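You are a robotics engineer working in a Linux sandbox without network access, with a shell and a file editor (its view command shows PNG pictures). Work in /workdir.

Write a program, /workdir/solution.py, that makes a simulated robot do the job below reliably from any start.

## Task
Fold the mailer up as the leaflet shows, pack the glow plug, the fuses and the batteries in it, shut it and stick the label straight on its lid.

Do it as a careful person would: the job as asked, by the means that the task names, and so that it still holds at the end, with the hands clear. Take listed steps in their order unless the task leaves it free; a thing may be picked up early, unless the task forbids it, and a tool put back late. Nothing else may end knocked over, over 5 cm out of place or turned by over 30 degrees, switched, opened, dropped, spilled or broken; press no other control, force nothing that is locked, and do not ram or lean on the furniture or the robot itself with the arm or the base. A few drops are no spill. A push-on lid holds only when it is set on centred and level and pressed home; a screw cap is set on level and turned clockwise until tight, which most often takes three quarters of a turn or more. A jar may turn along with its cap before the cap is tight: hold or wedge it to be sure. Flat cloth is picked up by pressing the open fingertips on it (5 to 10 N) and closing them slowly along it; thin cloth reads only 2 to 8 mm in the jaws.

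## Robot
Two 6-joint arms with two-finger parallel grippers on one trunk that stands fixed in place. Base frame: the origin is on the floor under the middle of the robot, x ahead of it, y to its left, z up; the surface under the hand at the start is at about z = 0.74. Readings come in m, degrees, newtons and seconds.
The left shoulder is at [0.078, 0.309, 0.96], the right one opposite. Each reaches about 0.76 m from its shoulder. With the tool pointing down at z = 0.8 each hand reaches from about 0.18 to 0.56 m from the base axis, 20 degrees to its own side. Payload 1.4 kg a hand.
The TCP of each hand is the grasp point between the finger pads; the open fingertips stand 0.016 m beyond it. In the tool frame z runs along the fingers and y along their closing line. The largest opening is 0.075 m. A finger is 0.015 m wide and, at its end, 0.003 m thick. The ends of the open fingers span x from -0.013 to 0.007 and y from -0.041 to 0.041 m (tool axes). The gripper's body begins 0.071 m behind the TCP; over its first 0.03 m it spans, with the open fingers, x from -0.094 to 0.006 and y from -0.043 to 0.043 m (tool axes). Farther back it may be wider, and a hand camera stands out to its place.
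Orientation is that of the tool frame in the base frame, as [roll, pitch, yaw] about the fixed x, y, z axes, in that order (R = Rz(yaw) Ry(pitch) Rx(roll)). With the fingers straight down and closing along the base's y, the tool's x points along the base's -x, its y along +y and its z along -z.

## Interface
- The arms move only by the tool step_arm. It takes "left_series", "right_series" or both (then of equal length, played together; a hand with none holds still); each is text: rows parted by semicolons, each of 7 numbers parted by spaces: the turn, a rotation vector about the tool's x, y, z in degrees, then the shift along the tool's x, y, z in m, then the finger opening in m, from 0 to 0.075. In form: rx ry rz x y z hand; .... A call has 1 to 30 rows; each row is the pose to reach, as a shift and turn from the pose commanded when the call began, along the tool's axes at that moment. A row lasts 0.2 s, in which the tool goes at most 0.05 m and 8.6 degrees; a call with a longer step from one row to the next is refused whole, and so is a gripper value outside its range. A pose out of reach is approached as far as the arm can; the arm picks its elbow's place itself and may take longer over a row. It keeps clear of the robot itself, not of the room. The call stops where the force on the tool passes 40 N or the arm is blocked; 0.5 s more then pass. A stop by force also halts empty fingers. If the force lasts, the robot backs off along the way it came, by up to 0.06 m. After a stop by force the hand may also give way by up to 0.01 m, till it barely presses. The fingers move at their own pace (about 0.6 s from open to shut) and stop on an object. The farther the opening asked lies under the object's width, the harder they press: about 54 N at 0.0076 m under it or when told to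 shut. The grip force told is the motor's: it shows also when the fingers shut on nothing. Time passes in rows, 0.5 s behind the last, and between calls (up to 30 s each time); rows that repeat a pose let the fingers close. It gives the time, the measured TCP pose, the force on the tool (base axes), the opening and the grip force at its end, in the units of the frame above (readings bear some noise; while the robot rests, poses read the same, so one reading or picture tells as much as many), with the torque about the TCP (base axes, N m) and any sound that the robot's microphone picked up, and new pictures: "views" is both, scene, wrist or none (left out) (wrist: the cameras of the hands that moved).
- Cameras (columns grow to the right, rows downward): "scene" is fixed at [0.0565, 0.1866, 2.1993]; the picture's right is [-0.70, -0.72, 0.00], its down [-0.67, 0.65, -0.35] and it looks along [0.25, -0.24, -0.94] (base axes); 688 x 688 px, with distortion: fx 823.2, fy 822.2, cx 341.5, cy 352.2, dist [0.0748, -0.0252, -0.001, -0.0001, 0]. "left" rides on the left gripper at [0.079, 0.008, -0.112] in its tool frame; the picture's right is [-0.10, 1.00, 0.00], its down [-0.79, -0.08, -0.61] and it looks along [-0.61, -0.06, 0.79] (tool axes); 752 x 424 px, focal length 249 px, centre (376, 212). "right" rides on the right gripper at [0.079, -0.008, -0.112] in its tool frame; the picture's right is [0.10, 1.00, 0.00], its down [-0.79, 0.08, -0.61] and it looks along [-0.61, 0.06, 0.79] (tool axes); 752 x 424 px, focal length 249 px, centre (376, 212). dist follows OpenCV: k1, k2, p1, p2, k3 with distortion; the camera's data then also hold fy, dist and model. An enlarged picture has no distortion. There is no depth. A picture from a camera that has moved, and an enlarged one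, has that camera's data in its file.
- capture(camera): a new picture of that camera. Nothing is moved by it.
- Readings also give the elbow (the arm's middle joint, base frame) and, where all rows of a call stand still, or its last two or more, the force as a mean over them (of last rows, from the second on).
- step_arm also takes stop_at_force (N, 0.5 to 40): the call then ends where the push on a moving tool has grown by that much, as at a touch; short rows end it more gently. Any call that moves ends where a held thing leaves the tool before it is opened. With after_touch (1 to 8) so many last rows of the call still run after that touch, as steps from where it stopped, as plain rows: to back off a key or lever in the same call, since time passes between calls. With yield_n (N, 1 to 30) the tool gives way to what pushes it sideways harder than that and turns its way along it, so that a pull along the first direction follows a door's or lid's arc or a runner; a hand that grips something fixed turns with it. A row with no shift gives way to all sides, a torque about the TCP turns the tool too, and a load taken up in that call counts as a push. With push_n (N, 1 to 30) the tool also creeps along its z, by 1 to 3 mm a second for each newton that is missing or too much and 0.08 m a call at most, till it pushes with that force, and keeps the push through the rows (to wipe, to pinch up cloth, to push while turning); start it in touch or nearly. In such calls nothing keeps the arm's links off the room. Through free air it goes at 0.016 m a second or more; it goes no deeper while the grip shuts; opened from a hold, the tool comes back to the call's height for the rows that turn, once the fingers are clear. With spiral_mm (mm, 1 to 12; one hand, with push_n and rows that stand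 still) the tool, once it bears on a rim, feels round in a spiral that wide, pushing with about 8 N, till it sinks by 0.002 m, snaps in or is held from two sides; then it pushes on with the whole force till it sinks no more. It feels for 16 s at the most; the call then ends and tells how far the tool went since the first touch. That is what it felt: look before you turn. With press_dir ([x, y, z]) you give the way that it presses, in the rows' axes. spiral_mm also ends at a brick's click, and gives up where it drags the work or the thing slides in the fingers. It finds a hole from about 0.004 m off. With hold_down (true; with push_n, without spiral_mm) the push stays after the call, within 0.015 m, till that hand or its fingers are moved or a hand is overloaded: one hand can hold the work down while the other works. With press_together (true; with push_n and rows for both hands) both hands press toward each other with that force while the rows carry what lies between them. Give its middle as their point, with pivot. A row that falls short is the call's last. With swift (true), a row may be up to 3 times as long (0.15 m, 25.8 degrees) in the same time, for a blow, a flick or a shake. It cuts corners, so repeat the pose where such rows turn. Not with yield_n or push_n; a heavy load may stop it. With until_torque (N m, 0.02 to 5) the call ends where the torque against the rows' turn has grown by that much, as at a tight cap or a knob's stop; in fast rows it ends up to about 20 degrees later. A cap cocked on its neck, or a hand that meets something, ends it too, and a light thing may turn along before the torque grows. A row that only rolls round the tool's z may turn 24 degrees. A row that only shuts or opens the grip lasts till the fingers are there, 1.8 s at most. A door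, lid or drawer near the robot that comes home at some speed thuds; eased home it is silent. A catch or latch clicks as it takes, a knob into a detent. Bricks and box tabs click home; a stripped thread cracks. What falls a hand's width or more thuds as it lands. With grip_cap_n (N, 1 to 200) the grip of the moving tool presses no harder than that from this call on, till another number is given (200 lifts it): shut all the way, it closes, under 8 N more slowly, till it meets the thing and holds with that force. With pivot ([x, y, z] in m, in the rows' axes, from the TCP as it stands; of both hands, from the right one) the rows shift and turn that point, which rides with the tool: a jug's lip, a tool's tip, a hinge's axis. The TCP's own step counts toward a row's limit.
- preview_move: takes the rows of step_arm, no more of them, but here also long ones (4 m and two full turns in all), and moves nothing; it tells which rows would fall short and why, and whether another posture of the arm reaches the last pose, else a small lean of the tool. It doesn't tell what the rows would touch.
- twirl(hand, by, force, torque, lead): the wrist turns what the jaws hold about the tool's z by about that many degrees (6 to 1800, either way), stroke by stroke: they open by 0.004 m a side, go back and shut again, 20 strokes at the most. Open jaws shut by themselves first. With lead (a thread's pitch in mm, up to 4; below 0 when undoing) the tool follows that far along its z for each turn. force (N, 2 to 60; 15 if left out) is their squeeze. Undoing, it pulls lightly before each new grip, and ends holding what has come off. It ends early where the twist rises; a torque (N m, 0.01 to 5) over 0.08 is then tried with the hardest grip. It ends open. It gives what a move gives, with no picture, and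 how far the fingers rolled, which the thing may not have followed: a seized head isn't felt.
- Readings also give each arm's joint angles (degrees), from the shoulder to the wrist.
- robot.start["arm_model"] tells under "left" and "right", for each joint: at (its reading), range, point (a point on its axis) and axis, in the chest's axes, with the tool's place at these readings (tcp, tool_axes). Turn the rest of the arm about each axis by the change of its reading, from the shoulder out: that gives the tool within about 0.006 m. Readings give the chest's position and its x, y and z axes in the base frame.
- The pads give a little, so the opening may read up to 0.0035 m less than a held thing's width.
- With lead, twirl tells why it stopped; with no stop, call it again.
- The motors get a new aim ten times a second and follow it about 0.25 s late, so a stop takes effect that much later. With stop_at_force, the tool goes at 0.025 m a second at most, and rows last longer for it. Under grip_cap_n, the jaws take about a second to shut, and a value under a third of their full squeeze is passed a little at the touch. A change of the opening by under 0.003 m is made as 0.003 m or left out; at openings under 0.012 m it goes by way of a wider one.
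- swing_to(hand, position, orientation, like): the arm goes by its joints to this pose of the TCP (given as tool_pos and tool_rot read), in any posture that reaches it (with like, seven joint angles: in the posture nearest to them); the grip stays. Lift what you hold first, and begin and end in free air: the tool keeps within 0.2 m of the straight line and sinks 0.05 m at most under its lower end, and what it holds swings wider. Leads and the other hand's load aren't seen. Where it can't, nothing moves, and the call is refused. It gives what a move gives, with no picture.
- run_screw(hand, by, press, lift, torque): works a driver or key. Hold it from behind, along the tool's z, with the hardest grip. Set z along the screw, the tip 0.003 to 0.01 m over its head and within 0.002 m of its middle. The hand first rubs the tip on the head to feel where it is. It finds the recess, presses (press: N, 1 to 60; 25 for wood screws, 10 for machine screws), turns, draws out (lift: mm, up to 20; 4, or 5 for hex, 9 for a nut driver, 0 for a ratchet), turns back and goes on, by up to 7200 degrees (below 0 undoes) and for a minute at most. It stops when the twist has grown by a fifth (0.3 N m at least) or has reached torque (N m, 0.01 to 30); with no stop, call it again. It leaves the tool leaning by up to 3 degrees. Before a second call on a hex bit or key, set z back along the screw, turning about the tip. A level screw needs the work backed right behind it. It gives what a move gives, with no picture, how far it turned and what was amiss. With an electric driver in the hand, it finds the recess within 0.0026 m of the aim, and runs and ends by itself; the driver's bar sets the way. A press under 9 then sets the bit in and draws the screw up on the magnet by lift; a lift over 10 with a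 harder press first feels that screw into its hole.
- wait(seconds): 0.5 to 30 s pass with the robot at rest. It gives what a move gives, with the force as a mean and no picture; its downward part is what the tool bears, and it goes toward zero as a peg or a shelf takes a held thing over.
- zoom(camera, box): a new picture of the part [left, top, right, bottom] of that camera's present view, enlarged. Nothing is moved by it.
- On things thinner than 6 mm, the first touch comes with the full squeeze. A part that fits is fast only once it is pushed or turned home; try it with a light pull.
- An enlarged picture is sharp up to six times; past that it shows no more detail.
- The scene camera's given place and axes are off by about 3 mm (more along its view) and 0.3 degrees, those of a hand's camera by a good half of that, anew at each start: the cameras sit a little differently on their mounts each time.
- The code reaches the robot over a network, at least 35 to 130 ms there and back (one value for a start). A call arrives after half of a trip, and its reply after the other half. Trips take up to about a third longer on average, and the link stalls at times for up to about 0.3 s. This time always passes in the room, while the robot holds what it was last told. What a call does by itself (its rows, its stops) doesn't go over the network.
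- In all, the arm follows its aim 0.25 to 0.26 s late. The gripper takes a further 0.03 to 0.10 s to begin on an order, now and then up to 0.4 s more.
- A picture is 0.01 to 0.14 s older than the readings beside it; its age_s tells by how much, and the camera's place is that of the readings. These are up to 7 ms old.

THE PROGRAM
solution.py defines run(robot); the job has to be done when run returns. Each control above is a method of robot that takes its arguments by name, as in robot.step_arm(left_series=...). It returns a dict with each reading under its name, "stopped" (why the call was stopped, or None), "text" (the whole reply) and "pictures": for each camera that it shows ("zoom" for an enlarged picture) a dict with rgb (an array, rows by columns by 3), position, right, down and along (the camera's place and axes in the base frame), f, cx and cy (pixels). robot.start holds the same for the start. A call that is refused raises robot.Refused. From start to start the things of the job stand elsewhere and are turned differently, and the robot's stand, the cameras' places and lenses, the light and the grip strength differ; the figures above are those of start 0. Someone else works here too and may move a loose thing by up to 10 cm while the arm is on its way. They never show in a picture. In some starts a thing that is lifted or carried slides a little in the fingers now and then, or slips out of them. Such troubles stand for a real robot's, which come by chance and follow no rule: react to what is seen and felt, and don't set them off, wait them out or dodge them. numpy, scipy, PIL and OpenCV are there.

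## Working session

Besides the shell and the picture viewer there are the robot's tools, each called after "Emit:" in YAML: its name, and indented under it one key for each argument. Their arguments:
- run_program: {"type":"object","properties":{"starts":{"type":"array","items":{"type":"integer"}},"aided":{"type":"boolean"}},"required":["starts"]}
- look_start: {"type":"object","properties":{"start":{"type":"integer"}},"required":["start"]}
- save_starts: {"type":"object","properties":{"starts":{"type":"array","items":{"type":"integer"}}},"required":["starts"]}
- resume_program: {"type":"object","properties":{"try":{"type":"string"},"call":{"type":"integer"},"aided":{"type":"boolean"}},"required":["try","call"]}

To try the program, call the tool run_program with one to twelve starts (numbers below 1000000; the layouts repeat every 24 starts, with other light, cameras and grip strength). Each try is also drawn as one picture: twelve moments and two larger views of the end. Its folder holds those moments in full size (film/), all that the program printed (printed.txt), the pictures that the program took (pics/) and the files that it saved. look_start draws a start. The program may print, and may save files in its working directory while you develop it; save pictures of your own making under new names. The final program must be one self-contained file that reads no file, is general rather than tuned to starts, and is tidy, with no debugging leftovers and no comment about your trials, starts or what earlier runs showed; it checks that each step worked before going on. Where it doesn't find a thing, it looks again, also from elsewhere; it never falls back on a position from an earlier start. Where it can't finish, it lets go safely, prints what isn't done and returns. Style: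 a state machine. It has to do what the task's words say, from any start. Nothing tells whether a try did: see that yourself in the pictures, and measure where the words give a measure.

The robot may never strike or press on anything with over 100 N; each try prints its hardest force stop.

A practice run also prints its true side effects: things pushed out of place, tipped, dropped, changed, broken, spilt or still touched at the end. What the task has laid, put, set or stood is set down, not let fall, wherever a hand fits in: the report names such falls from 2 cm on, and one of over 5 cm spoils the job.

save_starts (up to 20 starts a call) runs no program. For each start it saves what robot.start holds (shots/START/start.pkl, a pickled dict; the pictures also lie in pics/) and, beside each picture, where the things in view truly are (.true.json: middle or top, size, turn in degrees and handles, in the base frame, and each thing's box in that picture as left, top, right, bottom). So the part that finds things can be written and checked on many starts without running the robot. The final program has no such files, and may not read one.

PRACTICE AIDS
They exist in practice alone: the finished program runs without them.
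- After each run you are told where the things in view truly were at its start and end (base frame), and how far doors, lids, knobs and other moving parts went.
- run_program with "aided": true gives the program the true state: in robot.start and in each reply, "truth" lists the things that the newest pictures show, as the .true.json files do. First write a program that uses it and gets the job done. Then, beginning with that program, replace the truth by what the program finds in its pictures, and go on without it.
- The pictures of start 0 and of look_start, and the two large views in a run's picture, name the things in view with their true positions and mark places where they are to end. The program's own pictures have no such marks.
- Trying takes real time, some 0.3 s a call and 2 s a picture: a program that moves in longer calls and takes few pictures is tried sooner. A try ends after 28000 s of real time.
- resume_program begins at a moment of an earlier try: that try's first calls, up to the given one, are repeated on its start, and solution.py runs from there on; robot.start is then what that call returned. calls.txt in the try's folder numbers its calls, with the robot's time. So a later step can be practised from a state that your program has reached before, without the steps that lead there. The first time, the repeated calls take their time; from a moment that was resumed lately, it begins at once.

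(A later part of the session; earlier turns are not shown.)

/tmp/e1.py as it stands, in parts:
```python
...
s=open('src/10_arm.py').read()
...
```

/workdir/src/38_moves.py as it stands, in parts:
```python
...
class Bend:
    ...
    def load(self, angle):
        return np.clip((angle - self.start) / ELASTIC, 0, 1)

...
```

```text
truly, at the start (base frame, m): mailer middle [0.42, 0.133, 0.741], turned -82.0 degrees; glow plug middle [0.54, 0.469, 0.749], turned 23.0 degrees; mailer inside top [0.424, 0.134, 0.743], turned -82.0 degrees; fuses middle [0.516, 0.375, 0.748], turned -113.0 degrees; batteries middle [0.414, 0.4, 0.748], turned -17.0 degrees; label middle [0.397, -0.261, 0.815], turned -102.0 degrees; mailer right front ear middle [0.352, 0.008, 0.741], turned to -0.0 degrees (shut 90.0, open 0.0); mailer front wall middle [0.336, 0.122, 0.741], turned to 0.0 degrees (shut 90.0, open 0.0); mailer right outer wall middle [0.437, 0.012, 0.741], turned to -0.0 degrees (shut 90.0, open 0.0); mailer right wall top middle [0.441, -0.02, 0.741], turned to 0.0 degrees (shut 90.0, open 0.0); mailer right inner wall middle [0.446, -0.052, 0.741], turned to 0.0 degrees (shut 90.0, open 0.0); mailer left front ear middle [0.321, 0.235, 0.741], turned to -0.0 degrees (shut 90.0, open 0.0); mailer right back ear middle [0.519, 0.031, 0.741], turned to 0.0 degrees (shut 90.0, open 0.0); mailer back wall middle [0.505, 0.145, 0.741], turned to -0.0 degrees (shut 90.0, open 0.0); label feeder middle [0.438, -0.27, 0.777], turned -102.0 degrees; mailer left outer wall middle [0.403, 0.255, 0.741], turned to -0.0 degrees (shut 90.0, open 0.0)
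truly, at the end (base frame, m): mailer middle [0.427, -0.014, 0.741], turned -88.0 degrees; label middle [0.431, -0.017, 0.799], turned -87.0 degrees; label feeder middle [0.438, -0.269, 0.777], turned -102.0 degrees; mailer left wall top middle [0.424, 0.076, 0.8], turned to 81.7 degrees (shut 90.0, open 0.0); mailer right wall top middle [0.431, -0.105, 0.8], turned to 80.9 degrees (shut 90.0, open 0.0); mailer left outer wall middle [0.424, 0.079, 0.771], turned to 89.6 degrees (shut 90.0, open 0.0); mailer right outer wall middle [0.431, -0.108, 0.771], turned to 89.6 degrees (shut 90.0, open 0.0); mailer left inner wall middle [0.424, 0.072, 0.772], turned to 97.5 degrees (shut 90.0, open 0.0); mailer right inner wall middle [0.431, -0.101, 0.772], turned to 98.3 degrees (shut 90.0, open 0.0); mailer front wall middle [0.371, -0.016, 0.77], turned to 89.4 degrees (shut 90.0, open 0.0); mailer tuck flap middle [0.374, -0.016, 0.769], turned to 88.0 degrees (shut 90.0, open 0.0); mailer lid middle [0.428, -0.014, 0.797], turned to 91.5 degrees (shut 90.0, open 0.0); mailer back wall middle [0.483, -0.012, 0.771], turned to 90.9 degrees (shut 90.0, open 0.0)
truly, parts that move: mailer right front ear turns from 90 (shut) to 0 (open) degrees: -0 at the start, -9.8 to 142.6 on the way, 89.5 at the end; mailer front wall turns from 90 (shut) to 0 (open) degrees: 0 at the start, 0 to 139.5 on the way, 89.4 at the end; mailer right outer wall turns from 90 (shut) to 0 (open) degrees: -0 at the start, -0 to 90.5 on the way, 89.6 at the end; mailer right wall top turns from 90 (shut) to 0 (open) degrees: 0 at the start, 0 to 99.3 on the way, 80.9 at the end; mailer right inner wall turns from 90 (shut) to 0 (open) degrees: 0 at the start, -1.3 to 101.8 on the way, 98.3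 at the end; mailer left front ear turns from 90 (shut) to 0 (open) degrees: -0 at the start, -9.8 to 162.3 on the way, 89.5 at the end; mailer right back ear turns from 90 (shut) to 0 (open) degrees: 0 at the start, 0 to 139.7 on the way, 89.5 at the end; mailer back wall turns from 90 (shut) to 0 (open) degrees: -0 at the start, -0 to 132.2 on the way, 90.9 at the end

start 1015: the program ran to its end; ended at 1313 s after 906 calls; force stops 0; side effects: none; picture: runs/130_start1015/film.png
truly, at the start (base frame, m): mailer middle [0.54, 0.047, 0.741], turned 91.0 degrees; glow plug middle [0.742, 0.394, 0.749], turned 34.0 degrees; mailer inside top [0.536, 0.047, 0.743], turned 91.0 degrees; fuses middle [0.532, 0.533, 0.748], turned -133.0 degrees; batteries middle [0.464, 0.328, 0.748], turned -53.0 degrees; label middle [0.489, -0.276, 0.815], turned -121.0 degrees; mailer tuck flap middle [0.291, 0.043, 0.741], turned to -0.0 degrees (shut 90.0, open 0.0); mailer left lid wing middle [0.372, -0.059, 0.741], turned to 0.0 degrees (shut 90.0, open 0.0); mailer lid middle [0.371, 0.045, 0.741], turned to -0.0 degrees (shut 90.0, open 0.0); mailer left back ear middle [0.458, -0.069, 0.741], turned to 0.0 degrees (shut 90.0, open 0.0); mailer back wall middle [0.455, 0.046, 0.741], turned to -0.0 degrees (shut 90.0, open 0.0); mailer right lid wing middle [0.368, 0.148, 0.741], turned to 0.0 degrees (shut 90.0, open 0.0); mailer right back ear middle [0.454, 0.161, 0.741], turned to 0.0 degrees (shut 90.0, open 0.0); mailer right inner wall middle [0.537, 0.234, 0.741], turned to 0.0 degrees (shut 90.0, open 0.0); mailer right wall top middle [0.538, 0.202, 0.741], turned to 0.0 degrees (shut 90.0, open 0.0); mailer left outer wall middle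 [0.542, -0.075, 0.741], turned to -0.0 degrees (shut 90.0, open 0.0)
truly, at the end (base frame, m): mailer middle [0.418, -0.006, 0.741], turned -89.0 degrees; label middle [0.421, -0.003, 0.799], turned -88.0 degrees; label feeder middle [0.524, -0.297, 0.777], turned -121.0 degrees; mailer left wall top middle [0.417, 0.084, 0.8], turned to 90.4 degrees (shut 90.0, open 0.0); mailer right wall top middle [0.42, -0.096, 0.8], turned to 81.1 degrees (shut 90.0, open 0.0); mailer left outer wall middle [0.417, 0.088, 0.771], turned to 89.5 degrees (shut 90.0, open 0.0); mailer right outer wall middle [0.42, -0.099, 0.771], turned to 89.6 degrees (shut 90.0, open 0.0); mailer left inner wall middle [0.417, 0.08, 0.771], turned to 88.9 degrees (shut 90.0, open 0.0); mailer right inner wall middle [0.42, -0.092, 0.772], turned to 98.1 degrees (shut 90.0, open 0.0); mailer left lid wing middle [0.418, 0.073, 0.776], turned to 98.9 degrees (shut 90.0, open 0.0); mailer front wall middle [0.362, -0.007, 0.77], turned to 89.4 degrees (shut 90.0, open 0.0); mailer tuck flap middle [0.365, -0.007, 0.769], turned to 88.0 degrees (shut 90.0, open 0.0); mailer lid middle [0.419, -0.006, 0.797], turned to 91.5 degrees (shut 90.0, open 0.0); mailer back wall middle [0.474, -0.005, 0.771], turned to 90.9 degrees (shut 90.0, open 0.0)
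truly, parts that move: mailer tuck flap turns from 90 (shut) to 0 (open) degrees: -0 at the start, -0 to 115.2 on the way, 88 at the end; mailer left lid wing turns from 90 (shut) to 0 (open) degrees: 0 at the start, 0 to 172 on the way, 98.9 at the end; mailer lid turns from 90 (shut) to 0 (open) degrees: -0 at the start, -10.4 to 91.5 on the way, 91.5 at the end; mailer left back ear turns from 90 (shut) to 0 (open) degrees: 0 at the start, 0 to 145.8 on the way, 89.5 at the end; mailer back wall turns from 90 (shut) to 0 (open) degrees: -0 at the start, -0 to 134.1 on the way, 90.9 at the end; mailer right lid wing turns from 90 (shut) to 0 (open) degrees: 0 at the start, 0 to 172 on the way, 98.7 at the end; mailer right back ear turns from 90 (shut) to 0 (open) degrees: 0 at the start, -0.1 to 143.6 on the way, 89.5 at the end; mailer right inner wall turns from 90 (shut) to 0 (open) degrees: 0 at the start, 0 to 104.6 on the way, 98.1 at the end

start 1016: the program ran to its end; ended at 1269 s after 875 calls; force stops 0; side effects: none; picture: runs/130_start1016/film.png
truly, at the start (base frame, m): mailer middle [0.489, 0.07, 0.741], turned -57.0 degrees; glow plug middle [0.306, 0.317, 0.749], turned 172.0 degrees; mailer inside top [0.493, 0.072, 0.743], turned -57.0 degrees; fuses middle [0.286, 0.387, 0.748], turned 160.0 degrees; batteries middle [0.539, 0.416, 0.748], turned 125.0 degrees; label middle [0.512, -0.274, 0.815], turned -52.0 degrees; mailer left inner wall middle [0.387, 0.226, 0.741], turned to 0.0 degrees (shut 90.0, open 0.0); mailer left wall top middle [0.405, 0.199, 0.741], turned to 0.0 degrees (shut 90.0, open 0.0); mailer left front ear middle [0.356, 0.12, 0.741], turned to -0.0 degrees (shut 90.0, open 0.0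); mailer left outer wall middle [0.422, 0.172, 0.741], turned to -0.0 degrees (shut 90.0, open 0.0); mailer left back ear middle [0.497, 0.212, 0.741], turned to 0.0 degrees (shut 90.0, open 0.0); label feeder middle [0.544, -0.249, 0.777], turned -52.0 degrees; mailer front wall middle [0.418, 0.023, 0.741], turned to 0.0 degrees (shut 90.0, open 0.0); mailer left lid wing middle [0.576, 0.249, 0.741], turned to 0.0 degrees (shut 90.0, open 0.0); mailer back wall middle [0.561, 0.116, 0.741], turned to -0.0 degrees (shut 90.0, open 0.0); mailer right front ear middle [0.482, -0.073, 0.741], turned to -0.0 degrees (shut 90.0, open 0.0)
truly, at the end (base frame, m): mailer middle [0.431, -0.094, 0.741], turned -95.0 degrees; label middle [0.437, -0.097, 0.799], turned -94.0 degrees; mailer right wall top middle [0.423, -0.184, 0.8], turned to 82.7 degrees (shut 90.0, open 0.0); mailer left wall top middle [0.44, -0.004, 0.799], turned to 92.6 degrees (shut 90.0, open 0.0); mailer right outer wall middle [0.423, -0.187, 0.771], turned to 89.6 degrees (shut 90.0, open 0.0); mailer right inner wall middle [0.423, -0.18, 0.772], turned to 96.6 degrees (shut 90.0, open 0.0); mailer right lid wing middle [0.425, -0.172, 0.776], turned to 98.7 degrees (shut 90.0, open 0.0); mailer left outer wall middle [0.44, -0.001, 0.771], turned to 89.5 degrees (shut 90.0, open 0.0); mailer left inner wall middle [0.439, -0.008, 0.771], turned to 86.6 degrees (shut 90.0, open 0.0); mailer left lid wing middle [0.439, -0.016, 0.776], turned to 99.1 degrees (shut 90.0, open 0.0); label feeder middle [0.544, -0.249, 0.777], turned -52.0 degrees; mailer front wall middle [0.375, -0.088, 0.77], turned to 89.4 degrees (shut 90.0, open 0.0); mailer tuck flap middle [0.378, -0.089, 0.769], turned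 to 88.0 degrees (shut 90.0, open 0.0); mailer lid middle [0.432, -0.094, 0.797], turned to 91.5 degrees (shut 90.0, open 0.0); mailer back wall middle [0.487, -0.099, 0.771], turned to 90.9 degrees (shut 90.0, open 0.0)
truly, parts that move: mailer left inner wall turns from 90 (shut) to 0 (open) degrees: 0 at the start, -1.3 to 109.2 on the way, 86.6 at the end; mailer left wall top turns from 90 (shut) to 0 (open) degrees: 0 at the start, 0 to 98.3 on the way, 92.6 at the end; mailer left front ear turns from 90 (shut) to 0 (open) degrees: -0 at the start, -4.5 to 172 on the way, 89.5 at the end; mailer left outer wall turns from 90 (shut) to 0 (open) degrees: -0 at the start, -0 to 90.5 on the way, 89.5 at the end; mailer left back ear turns from 90 (shut) to 0 (open) degrees: 0 at the start, 0 to 148.4 on the way, 89.5 at the end; mailer front wall turns from 90 (shut) to 0 (open) degrees: 0 at the start, 0 to 136.9 on the way, 89.4 at the end; mailer left lid wing turns from 90 (shut) to 0 (open) degrees: 0 at the start, 0 to 172 on the way, 99.1 at the end; mailer back wall turns from 90 (shut) to 0 (open) degrees: -0 at the start, -0 to 133.7 on the way, 90.9 at the end

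start 1017: the program ran to its end; ended at 1325 s after 892 calls; force stops 0; side effects: none; picture: runs/130_start1017/film.png
truly, at the start (base frame, m): mailer middle [0.466, 0.059, 0.741], turned -142.0 degrees; glow plug middle [0.559, 0.439, 0.749], turned 87.0 degrees; mailer inside top [0.468, 0.056, 0.743], turned -142.0 degrees; fuses middle [0.54, 0.306, 0.748], turned -128.0 degrees; batteries middle [0.387, 0.372, 0.748], turned 42.0 degrees; label middle [0.485, -0.282, 0.815], turned -83.0 degrees; mailer right inner wall middle [0.319, -0.057, 0.741], turned to 0.0 degrees (shut 90.0, open 0.0); mailer right wall top middle [0.344, -0.037, 0.741], turned to 0.0 degrees (shut 90.0, open 0.0); mailer right outer wall middle [0.37, -0.017, 0.741], turned to -0.0 degrees (shut 90.0, open 0.0); mailer right front ear middle [0.323, 0.054, 0.741], turned to -0.0 degrees (shut 90.0, open 0.0); mailer right back ear middle [0.428, -0.078, 0.741], turned to 0.0 degrees (shut 90.0, open 0.0); mailer front wall middle [0.413, 0.126, 0.741], turned to 0.0 degrees (shut 90.0, open 0.0); mailer right lid wing middle [0.491, -0.138, 0.741], turned to 0.0 degrees (shut 90.0, open 0.0); mailer back wall middle [0.519, -0.008, 0.741], turned to -0.0 degrees (shut 90.0, open 0.0); mailer lid middle [0.571, -0.073, 0.741], turned to -0.0 degrees (shut 90.0, open 0.0); label feeder middle [0.526, -0.277, 0.777], turned -83.0 degrees
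truly, at the end (base frame, m): label middle [0.423, -0.003, 0.799], turned -90.0 degrees; mailer right wall top middle [0.407, -0.095, 0.8], turned to 81.7 degrees (shut 90.0, open 0.0); mailer left wall top middle [0.412, 0.085, 0.799], turned to 92.8 degrees (shut 90.0, open 0.0); label feeder middle [0.526, -0.277, 0.777], turned -83.0 degrees; mailer right outer wall middle [0.407, -0.099, 0.771], turned to 89.6 degrees (shut 90.0, open 0.0); mailer left outer wall middle [0.412, 0.088, 0.771], turned to 89.5 degrees (shut 90.0, open 0.0); mailer right inner wall middle [0.408, -0.091, 0.772], turned to 97.5 degrees (shut 90.0, open 0.0); mailer left inner wall middle [0.412, 0.081, 0.771], turned to 86.4 degrees (shut 90.0, open 0.0); mailer left lid wing middle [0.412, 0.074, 0.776], turned to 99.0 degrees (shut 90.0, open 0.0); mailer front wall middle [0.353, -0.004, 0.77], turned to 89.4 degrees (shut 90.0, open 0.0); mailer tuck flap middle [0.356, -0.004, 0.769], turned to 88.0 degrees (shut 90.0, open 0.0); mailer lid middle [0.41, -0.005, 0.797], turned to 91.5 degrees (shut 90.0, open 0.0); mailer back wall middle [0.466, -0.006, 0.771], turned to 90.9 degrees (shut 90.0, open 0.0)
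truly, parts that move: mailer right inner wall turns from 90 (shut) to 0 (open) degrees: 0 at the start, -1.1 to 109.1 on the way, 97.5 at the end; mailer right wall top turns from 90 (shut) to 0 (open) degrees: 0 at the start, 0 to 99.3 on the way, 81.7 at the end; mailer right outer wall turns from 90 (shut) to 0 (open) degrees: -0 at the start, -0 to 90.5 on the way, 89.6 at the end; mailer right front ear turns from 90 (shut) to 0 (open) degrees: -0 at the start, -13.5 to 154 on the way, 89.5 at the end; mailer right back ear turns from 90 (shut) to 0 (open) degrees: 0 at the start, 0 to 143.7 on the way, 89.5 at the end; mailer front wall turns from 90 (shut) to 0 (open) degrees: 0 at the start, 0 to 141.3 on the way, 89.4 at the end; mailer right lid wing turns from 90 (shut) to 0 (open) degrees: 0 at the start, 0 to 172 on the way, 99.1 at the end; mailer back wall turns from 90 (shut) to 0 (open) degrees: -0 at the start, -0.1 to 133.3 on the way, 90.9 at the end

start 1018: the program ran to its end; ended at 1239 s after 834 calls; force stops 0; side effects: none; picture: runs/130_start1018/film.png
truly, at the start (base frame, m): mailer middle [0.536, 0.057, 0.741], turned 133.0 degrees; glow plug middle [0.309, 0.243, 0.749], turned 146.0 degrees; mailer inside top [0.533, 0.054, 0.743], turned 133.0 degrees; fuses middle [0.671, 0.287, 0.748], turned 74.0 degrees; batteries middle [0.519, 0.287, 0.748], turned 74.0 degrees; label middle [0.327, -0.368, 0.815], turned -99.0 degrees; mailer right inner wall middle [0.408, 0.194, 0.741], turned to 0.0 degrees (shut 90.0, open 0.0); mailer right lid wing middle [0.341, 0.016, 0.741], turned to 0.0 degrees (shut 90.0, open 0.0); mailer right wall top middle [0.43, 0.17, 0.741], turned to 0.0 degrees (shut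 90.0, open 0.0); mailer tuck flap middle [0.353, -0.113, 0.741], turned to -0.0 degrees (shut 90.0, open 0.0); mailer right outer wall middle [0.452, 0.147, 0.741], turned to -0.0 degrees (shut 90.0, open 0.0); mailer lid middle [0.412, -0.058, 0.741], turned to -0.0 degrees (shut 90.0, open 0.0); mailer right back ear middle [0.396, 0.084, 0.741], turned to 0.0 degrees (shut 90.0, open 0.0); mailer right front ear middle [0.519, 0.199, 0.741], turned to -0.0 degrees (shut 90.0, open 0.0); mailer back wall middle [0.473, -0.001, 0.741], turned to -0.0 degrees (shut 90.0, open 0.0); mailer left lid wing middle [0.482, -0.135, 0.741], turned to 0.0 degrees (shut 90.0, open 0.0)
truly, at the end (base frame, m): mailer middle [0.487, 0.021, 0.741], turned -85.0 degrees; glow plug middle [0.31, 0.523, 0.749], turned 149.0 degrees; mailer inside top [0.491, 0.021, 0.743], turned -85.0 degrees; fuses middle [0.671, 0.287, 0.748], turned 74.0 degrees; batteries middle [0.541, 0.383, 0.748], turned 73.0 degrees; label middle [0.327, -0.368, 0.815], turned -99.0 degrees; label feeder middle [0.368, -0.375, 0.777], turned -99.0 degrees; mailer left inner wall middle [0.474, 0.156, 0.778], turned to 67.1 degrees (shut 90.0, open 0.0); mailer left wall top middle [0.472, 0.172, 0.753], turned to 53.9 degrees (shut 90.0, open 0.0); mailer left front ear middle [0.447, 0.107, 0.769], turned to 90.3 degrees (shut 90.0, open 0.0); mailer left outer wall middle [0.475, 0.142, 0.746], turned to 8.4 degrees (shut 90.0, open 0.0); mailer left lid wing middle [0.537, 0.129, 0.855], turned to 0.0 degrees (shut 90.0, open 0.0); mailer right wall top middle [0.496, -0.069, 0.8], turned to 80.1 degrees (shut 90.0, open 0.0); mailer right outer wall middle [0.496, -0.073, 0.771], turned to 89.6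 degrees (shut 90.0, open 0.0); mailer right inner wall middle [0.495, -0.065, 0.772], turned to 99.1 degrees (shut 90.0, open 0.0); mailer right lid wing middle [0.557, -0.077, 0.855], turned to 0.1 degrees (shut 90.0, open 0.0)
truly, parts that move: mailer right inner wall turns from 90 (shut) to 0 (open) degrees: 0 at the start, -1.6 to 107.9 on the way, 99.1 at the end; mailer right lid wing turns from 90 (shut) to 0 (open) degrees: 0 at the start, 0 to 0.1 on the way, 0.1 at the end; mailer right wall top turns from 90 (shut) to 0 (open) degrees: 0 at the start, -0.1 to 99.2 on the way, 80.1 at the end; mailer tuck flap turns from 90 (shut) to 0 (open) degrees: -0 at the start, -0 to 69.5 on the way, 28.7 at the end; mailer right outer wall turns from 90 (shut) to 0 (open) degrees: -0 at the start, -0 to 90.4 on the way, 89.6 at the end; mailer lid turns from 90 (shut) to 0 (open) degrees: -0 at the start, -5.1 to 12.9 on the way, -1.4 at the end; mailer right back ear turns from 90 (shut) to 0 (open) degrees: 0 at the start, 0 to 151.4 on the way, 89.5 at the end; mailer right front ear turns from 90 (shut) to 0 (open) degrees: -0 at the start, -3.1 to 148.9 on the way, 89.5 at the end
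Stopped: bending the left outer to 250 degrees: it does not succeed
Not done: rolling the side walls in
Not done: packing the goods
Not done: folding the wings of the lid
Not done: folding the tuck flap
Not done: shutting the lid
Not done: peeling the label off
Not done: laying the label on the lid
Not done: sticking the label down straight

start 1019: the program ran to its end; ended at 1585 s after 1112 calls; force stops 0; side effects: none; picture: runs/130_start1019/film.png
truly, at the start (base frame, m): mailer middle [0.456, 0.106, 0.741], turned -151.0 degrees; glow plug middle [0.379, 0.293, 0.749], turned 85.0 degrees; mailer inside top [0.458, 0.103, 0.743], turned -151.0 degrees; fuses middle [0.295, 0.378, 0.748], turned 121.0 degrees; batteries middle [0.543, 0.336, 0.748], turned 151.0 degrees; label middle [0.394, -0.347, 0.815], turned -105.0 degrees; mailer right inner wall middle [0.293, 0.016, 0.741], turned to 0.0 degrees (shut 90.0, open 0.0); mailer right wall top middle [0.321, 0.032, 0.741], turned to 0.0 degrees (shut 90.0, open 0.0); mailer right outer wall middle [0.349, 0.047, 0.741], turned to -0.0 degrees (shut 90.0, open 0.0); mailer front wall middle [0.415, 0.181, 0.741], turned to 0.0 degrees (shut 90.0, open 0.0); mailer right back ear middle [0.396, -0.023, 0.741], turned to 0.0 degrees (shut 90.0, open 0.0); mailer right front ear middle [0.315, 0.125, 0.741], turned to -0.0 degrees (shut 90.0, open 0.0); mailer left front ear middle [0.516, 0.235, 0.741], turned to -0.0 degrees (shut 90.0, open 0.0); mailer right lid wing middle [0.448, -0.093, 0.741], turned to 0.0 degrees (shut 90.0, open 0.0); mailer back wall middle [0.498, 0.031, 0.741], turned to -0.0 degrees (shut 90.0, open 0.0); mailer left outer wall middle [0.564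, 0.165, 0.741], turned to -0.0 degrees (shut 90.0, open 0.0)
truly, at the end (base frame, m): mailer middle [0.429, -0.024, 0.741], turned -93.0 degrees; label middle [0.436, -0.031, 0.799], turned -92.0 degrees; label feeder middle [0.433, -0.357, 0.777], turned -105.0 degrees; mailer right wall top middle [0.424, -0.114, 0.8], turned to 80.5 degrees (shut 90.0, open 0.0); mailer left wall top middle [0.434, 0.066, 0.8], turned to 89.2 degrees (shut 90.0, open 0.0); mailer left outer wall middle [0.435, 0.069, 0.771], turned to 89.5 degrees (shut 90.0, open 0.0); mailer right outer wall middle [0.424, -0.118, 0.771], turned to 89.6 degrees (shut 90.0, open 0.0); mailer right inner wall middle [0.425, -0.111, 0.772], turned to 98.7 degrees (shut 90.0, open 0.0); mailer left inner wall middle [0.434, 0.062, 0.771], turned to 90.1 degrees (shut 90.0, open 0.0); mailer front wall middle [0.373, -0.021, 0.77], turned to 89.4 degrees (shut 90.0, open 0.0); mailer tuck flap middle [0.376, -0.021, 0.769], turned to 88.0 degrees (shut 90.0, open 0.0); mailer lid middle [0.43, -0.024, 0.797], turned to 91.5 degrees (shut 90.0, open 0.0); mailer back wall middle [0.485, -0.027, 0.771], turned to 90.9 degrees (shut 90.0, open 0.0)
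truly, parts that move: mailer right inner wall turns from 90 (shut) to 0 (open) degrees: 0 at the start, -1.2 to 104.5 on the way, 98.7 at the end; mailer right wall top turns from 90 (shut) to 0 (open) degrees: 0 at the start, 0 to 99.6 on the way, 80.5 at the end; mailer right outer wall turns from 90 (shut) to 0 (open) degrees: -0 at the start, -0 to 90.5 on the way, 89.6 at the end; mailer front wall turns from 90 (shut) to 0 (open) degrees: 0 at the start, 0 to 136.9 on the way, 89.4 at the end; mailer right back ear turns from 90 (shut) to 0 (open) degrees: 0 at the start, -0.1 to 140.8 on the way, 89.5 at the end; mailer right front ear turns from 90 (shut) to 0 (open) degrees: -0 at the start, -4.3 to 145.6 on the way, 89.5 at the end; mailer left front ear turns from 90 (shut) to 0 (open) degrees: -0 at the start, -4.3 to 167.1 on the way, 89.5 at the end; mailer right lid wing turns from 90 (shut) to 0 (open) degrees: 0 at the start, 0 to 170.9 on the way, 97.6 at the end
```

```bash
cd /workdir && md5sum solution.py && for d in runs/130_*; do echo $d $(wc -c < $d/printed.txt) $(ls $d/pics/*.png | wc -l); done; ls runs/130_start1018 runs/130_start1018/film; head -c 700 runs/130_start1018/calls.txt; cat dev/sheet.py
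```

```text
4611fcecfa32a776b6d73120eb6a8759  solution.py
runs/130_start1008 0 191
runs/130_start1009 0 197
runs/130_start1010 0 222
runs/130_start1011 0 192
runs/130_start1012 0 201
runs/130_start1013 0 179
runs/130_start1014 0 182
runs/130_start1015 0 195
runs/130_start1016 0 182
runs/130_start1017 0 184
runs/130_start1018 343 193
runs/130_start1019 0 218
runs/130_start1018:
calls.txt
film
film.png
pics
printed.txt
solution.py

runs/130_start1018/film:
00_0s.png
01_48s.png
02_88s.png
03_152s.png
04_241s.png
05_332s.png
06_510s.png
07_670s.png
08_826s.png
09_973s.png
10_1056s.png
11_1239s.png
1 3.2 s swing_to
2 4.3 s wait
3 5.4 s wait
4 6.5 s swing_to
5 7.5 s wait
6 8.7 s wait
7 8.8 s capture
8 8.9 s capture
9 9.4 s capture
10 11.3 s step_arm
11 12.4 s wait
12 17.7 s step_arm
13 18.8 s wait
14 19.9 s wait
15 20.7 s step_arm
16 21.8 s wait
17 21.9 s capture
18 23.3 s step_arm
19 24.4 s wait
20 26.2 s step_arm
21 29.1 s step_arm
22 30.9 s step_arm
23 32.0 s wait
24 33.1 s wait
25 33.2 s capture
26 36.8 s step_arm
27 37.9 s wait
28 39.0 s wait
29 39.8 s step_arm
30 40.9 s wait
31 41.0 s capture
32 42.3 s step_arm
33 43.4 s wait
34 44.2 s step_arm
35 45.3 s wait
36 46.1 s step_arm
37 47.2 s wait
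38 48.0 s step_arm
39 49.9 s step_arm
40 55.9 s step_arm
41 57.1 s step_arm
42 58.4 s steimport sys,glob,os
from PIL import Image,ImageDraw
# usage: sheet.py run pattern cols width [indices...]
run=sys.argv[1]
if run=='last': run=sorted(glob.glob('/workdir/runs/*'),key=lambda p:int(os.path.basename(p).split('_')[0]))[-1]
else: run=glob.glob('/workdir/runs/%s_*%s'%(run.split('@')[0].zfill(3),''.join('start'+x for x in run.split('@')[1:])))[0]
f=sorted(glob.glob(run+'/'+sys.argv[2]));f=[x for x in f if x.endswith(('png','jpg')) and not os.path.basename(x).startswith('000')]
if len(sys.argv)>5: f=eval('f[%s]'%sys.argv[5]) if ':' in sys.argv[5] else [f[int(i)] for i in sys.argv[5:]]
cols=int(sys.argv[3]);w=int(sys.argv[4]);ims=[Image.open(x).convert('RGB') for x in f]
ims=[i.resize((w,int(i.size[1]*w/i.size[0])),Image.LANCZOS) for i in ims]
rows=[ims[i:i+cols] for i in range(0,len(ims),cols)];H=[max(i.size[1] for i in r) for r in rows]
o=Image.new('RGB',(cols*w,sum(H)));k=0
for j,r in enumerate(rows):
    for i,im in enumerate(r):
        ImageDraw.Draw(im).text((3,3),os.path.basename(f[k])[:-4],fill='yellow');k+=1;o.paste(im,(i*w,sum(H[:j])))
o.save('/workdir/dev/a.png');print(run,len(f))
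```

View /workdir/runs/130_start1018/film.png

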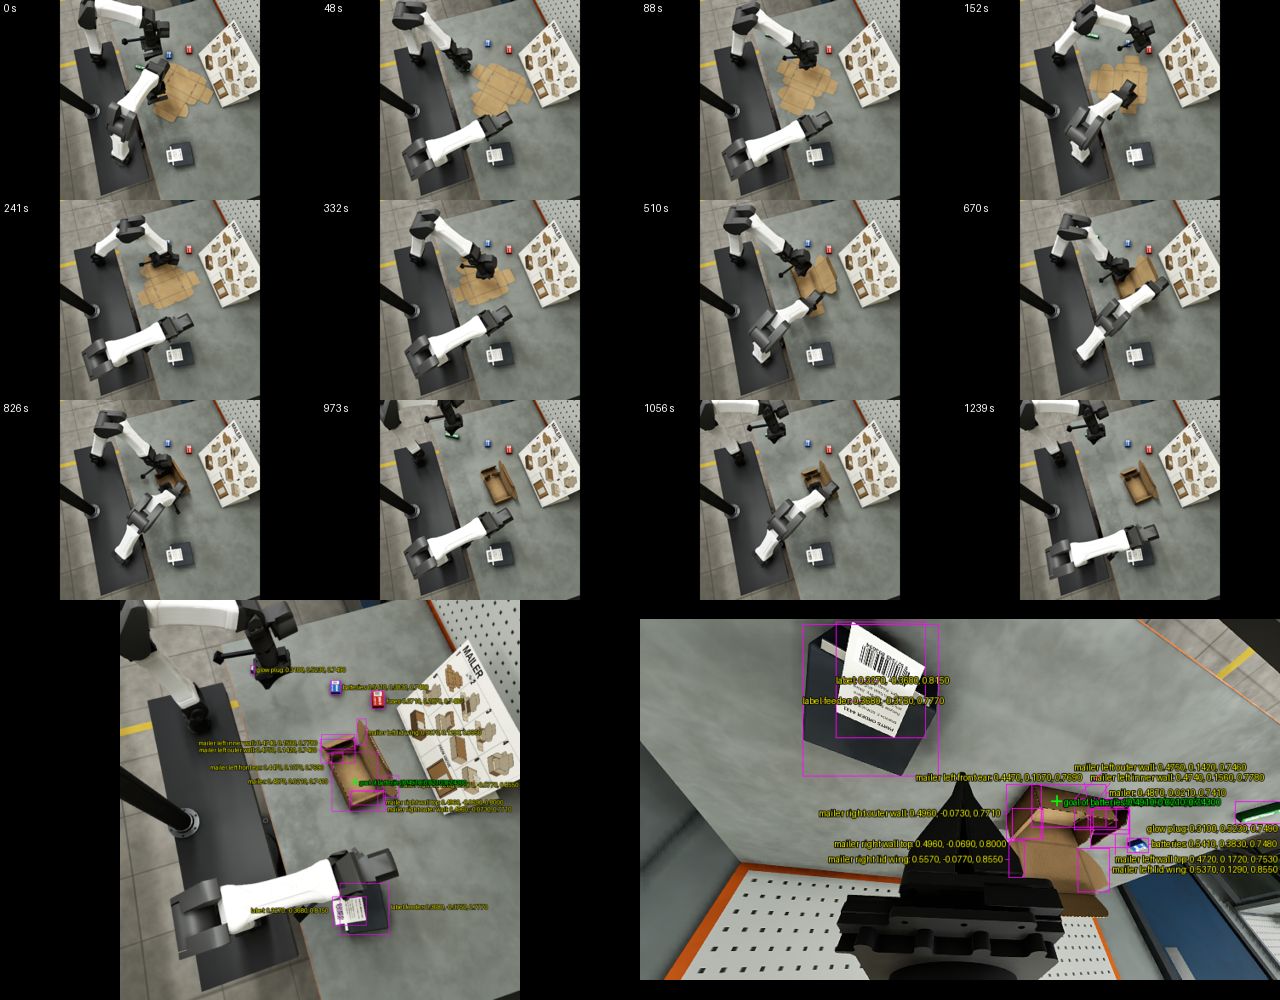

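```bash
cd /workdir && cat > dev/ends.py <<'E'
# usage: ends.py RUN  -> for each start: last look into the mailer (left camera) and the end view, cropped round the mailer
import sys,glob,json,os,numpy as np
from PIL import Image,ImageDraw
ds=sorted(glob.glob('/workdir/runs/%s_start*'%sys.argv[1]));W=210;cols=6
o=Image.new('RGB',(cols*W,((len(ds)+cols-1)//cols)*(W+130)))
for k,d in enumerate(ds):
    f=sorted(glob.glob(d+'/film/*.png'))[-1];im=Image.open(f).convert('RGB');s=im.size[0]/688
    x,y=(k%cols)*W,(k//cols)*(W+130)
    o.paste(im.crop([int(v*s) for v in (230,90,560,420)]).resize((W,W),Image.LANCZOS),(x,y));ImageDraw.Draw(o).text((x+3,y+3),d.split('start')[1],fill='yellow')
    best=None
    for j in sorted(glob.glob(d+'/pics/*_left.json')):
        c=json.load(open(j));p=np.array(c['position']);
        if 0.88<p[2]<1.02 and abs(p[1])<0.06 and p[0]<0.36:
            a=np.asarray(Image.open(j[:-4]+'png').convert('RGB')).astype(int)[60:330,200:560]
            red=((a[...,0]>2.2*a[...,1])&(a[...,0]>70)).sum();blue=((a[...,2]>1.6*a[...,0])&(a[...,2]>60)).sum();green=((a[...,1]>1.5*a[...,0])&(a[...,1]>1.2*a[...,2])&(a[...,1]>35)).sum()
            sc=min(red,blue,green)
            if best is None or sc>best[0]: best=sc,j
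    if best: o.paste(Image.open(best[1][:-4]+'png').convert('RGB').crop((150,40,602,320)).resize((W,130),Image.LANCZOS),(x,y+W))
o.save('/workdir/dev/b.png')
E
python3 dev/ends.py 130; cat runs/130_start1018/pics/$(ls runs/130_start1018/pics | grep left.json | tail -1) | tr -d ' \n' | head -c 600; echo; ls runs/130_start1018/pics | grep png | tail -85 | tr '\n' ' '
```

```text
{"position":[0.1947,0.3467,1.0408],"right":[0.2544,0.9655,-0.0556],"down":[0.6369,-0.1239,0.7609],"along":[0.7277,-0.2291,-0.6465],"f":249.2,"cx":376.0,"cy":212.0,"age_s":0.025}
566_left.png 567_right.png 575_left.png 576_right.png 589_left.png 590_right.png 596_left.png 597_right.png 600_left.png 601_right.png 640_left.png 641_right.png 646_left.png 647_right.png 653_left.png 654_right.png 657_left.png 658_right.png 664_left.png 665_right.png 668_left.png 669_right.png 676_left.png 677_right.png 681_left.png 682_right.png 691_left.png 692_right.png 693_scene.png 694_left.png 695_right.png 705_left.png 706_right.png 707_scene.png 708_scene.png 715_left.png 716_right.png 724_left.png 725_right.png 726_scene.png 727_left.png 728_right.png 734_left.png 735_right.png 738_left.png 739_right.png 751_left.png 752_right.png 756_left.png 757_right.png 764_left.png 765_right.png 773_left.png 774_right.png 775_scene.png 776_left.png 777_right.png 783_left.png 784_right.png 795_left.png 796_right.png 800_left.png 801_right.png 806_left.png 807_right.png 816_left.png 817_right.png 823_left.png 824_right.png 835_left.png 836_right.png 839_left.png 840_right.png 846_left.png 847_right.png 855_left.png 856_right.png 863_left.png 864_right.png 867_left.png 868_right.png 880_left.png 881_right.png 884_left.png 885_right.png 
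```

View /workdir/dev/b.png

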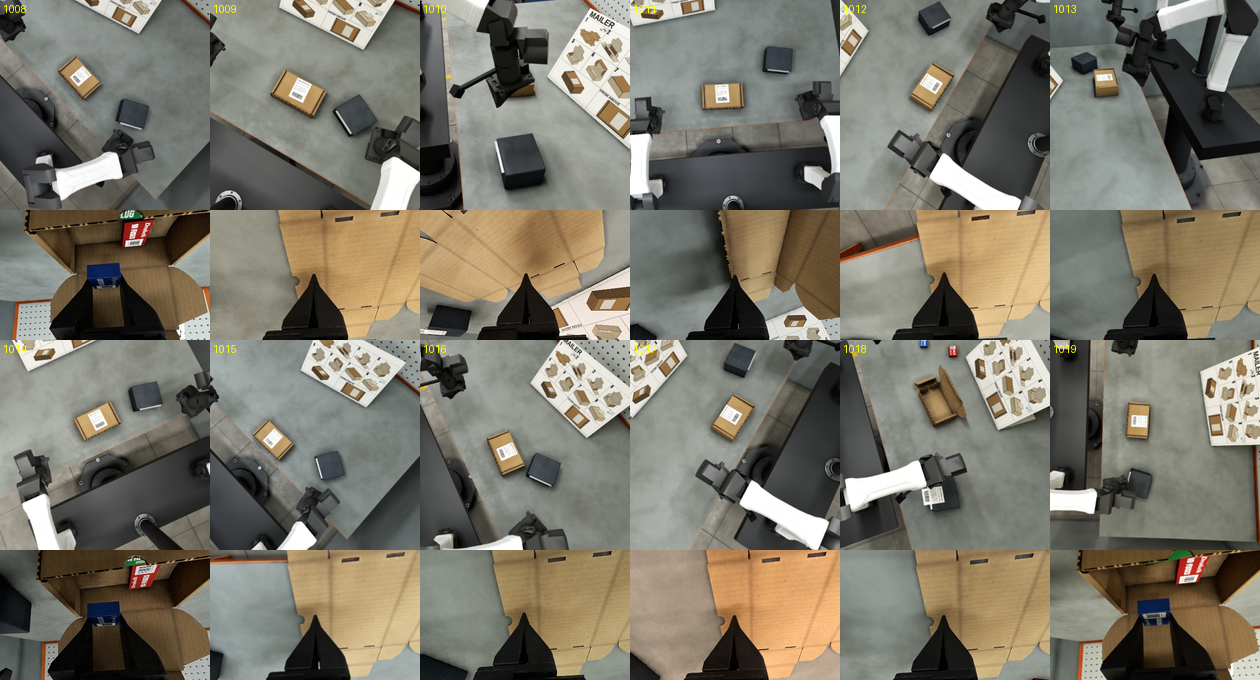

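```bash
cd /workdir && cat > dev/ends.py <<'E'
# usage: ends.py RUN  -> for each start: last overview into the mailer (left camera)
import sys,glob,json,os,numpy as np
from PIL import Image,ImageDraw
ds=sorted(glob.glob('/workdir/runs/%s_start*'%sys.argv[1]));W,H=240,150;cols=4
o=Image.new('RGB',(cols*W,((len(ds)+cols-1)//cols)*H))
for k,d in enumerate(ds):
    x,y=(k%cols)*W,(k//cols)*H;best=None
    for j in sorted(glob.glob(d+'/pics/*_left.json'),key=lambda p:int(os.path.basename(p).split('_')[0])):
        n=int(os.path.basename(j).split('_')[0])
        # inspect takes left, right, left in a row
        if os.path.exists(d+'/pics/%03d_left.json'%(n-2)) and os.path.exists(d+'/pics/%03d_right.json'%(n-1)) and json.load(open(j))['position'][2]<1.0 and json.load(open(j))['position'][0]<0.4 and abs(json.load(open(j))['position'][1])<0.15: best=j
    if best: o.paste(Image.open(best[:-4]+'png').convert('RGB').crop((176,0,576,250)).resize((W,H),Image.LANCZOS),(x,y))
    ImageDraw.Draw(o).text((x+3,y+3),d.split('start')[1],fill='yellow')
o.save('/workdir/dev/b.png')
E
python3 dev/ends.py 130
python3 - <<'E'
from PIL import Image,ImageDraw
N=[640,646,653,657,664,668,676,681,691]
o=Image.new('RGB',(1260,3*2*150))
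d='/workdir/runs/130_start1018/pics/'
for k,n in enumerate(N):
    for j,(m,c) in enumerate(((n,'left'),(n+1,'right'))):
        im=Image.open(d+'%d_%s.png'%(m,c)).convert('RGB').crop((96,0,656,300)).resize((315,169),Image.LANCZOS);ImageDraw.Draw(im).text((3,3),'%d %s'%(m,c),fill='yellow')
        o.paste(im,((2*k+j)%4*315,(2*k+j)//4*172))
o.save('/workdir/dev/a.png')
E
```

```text
(no output)
```

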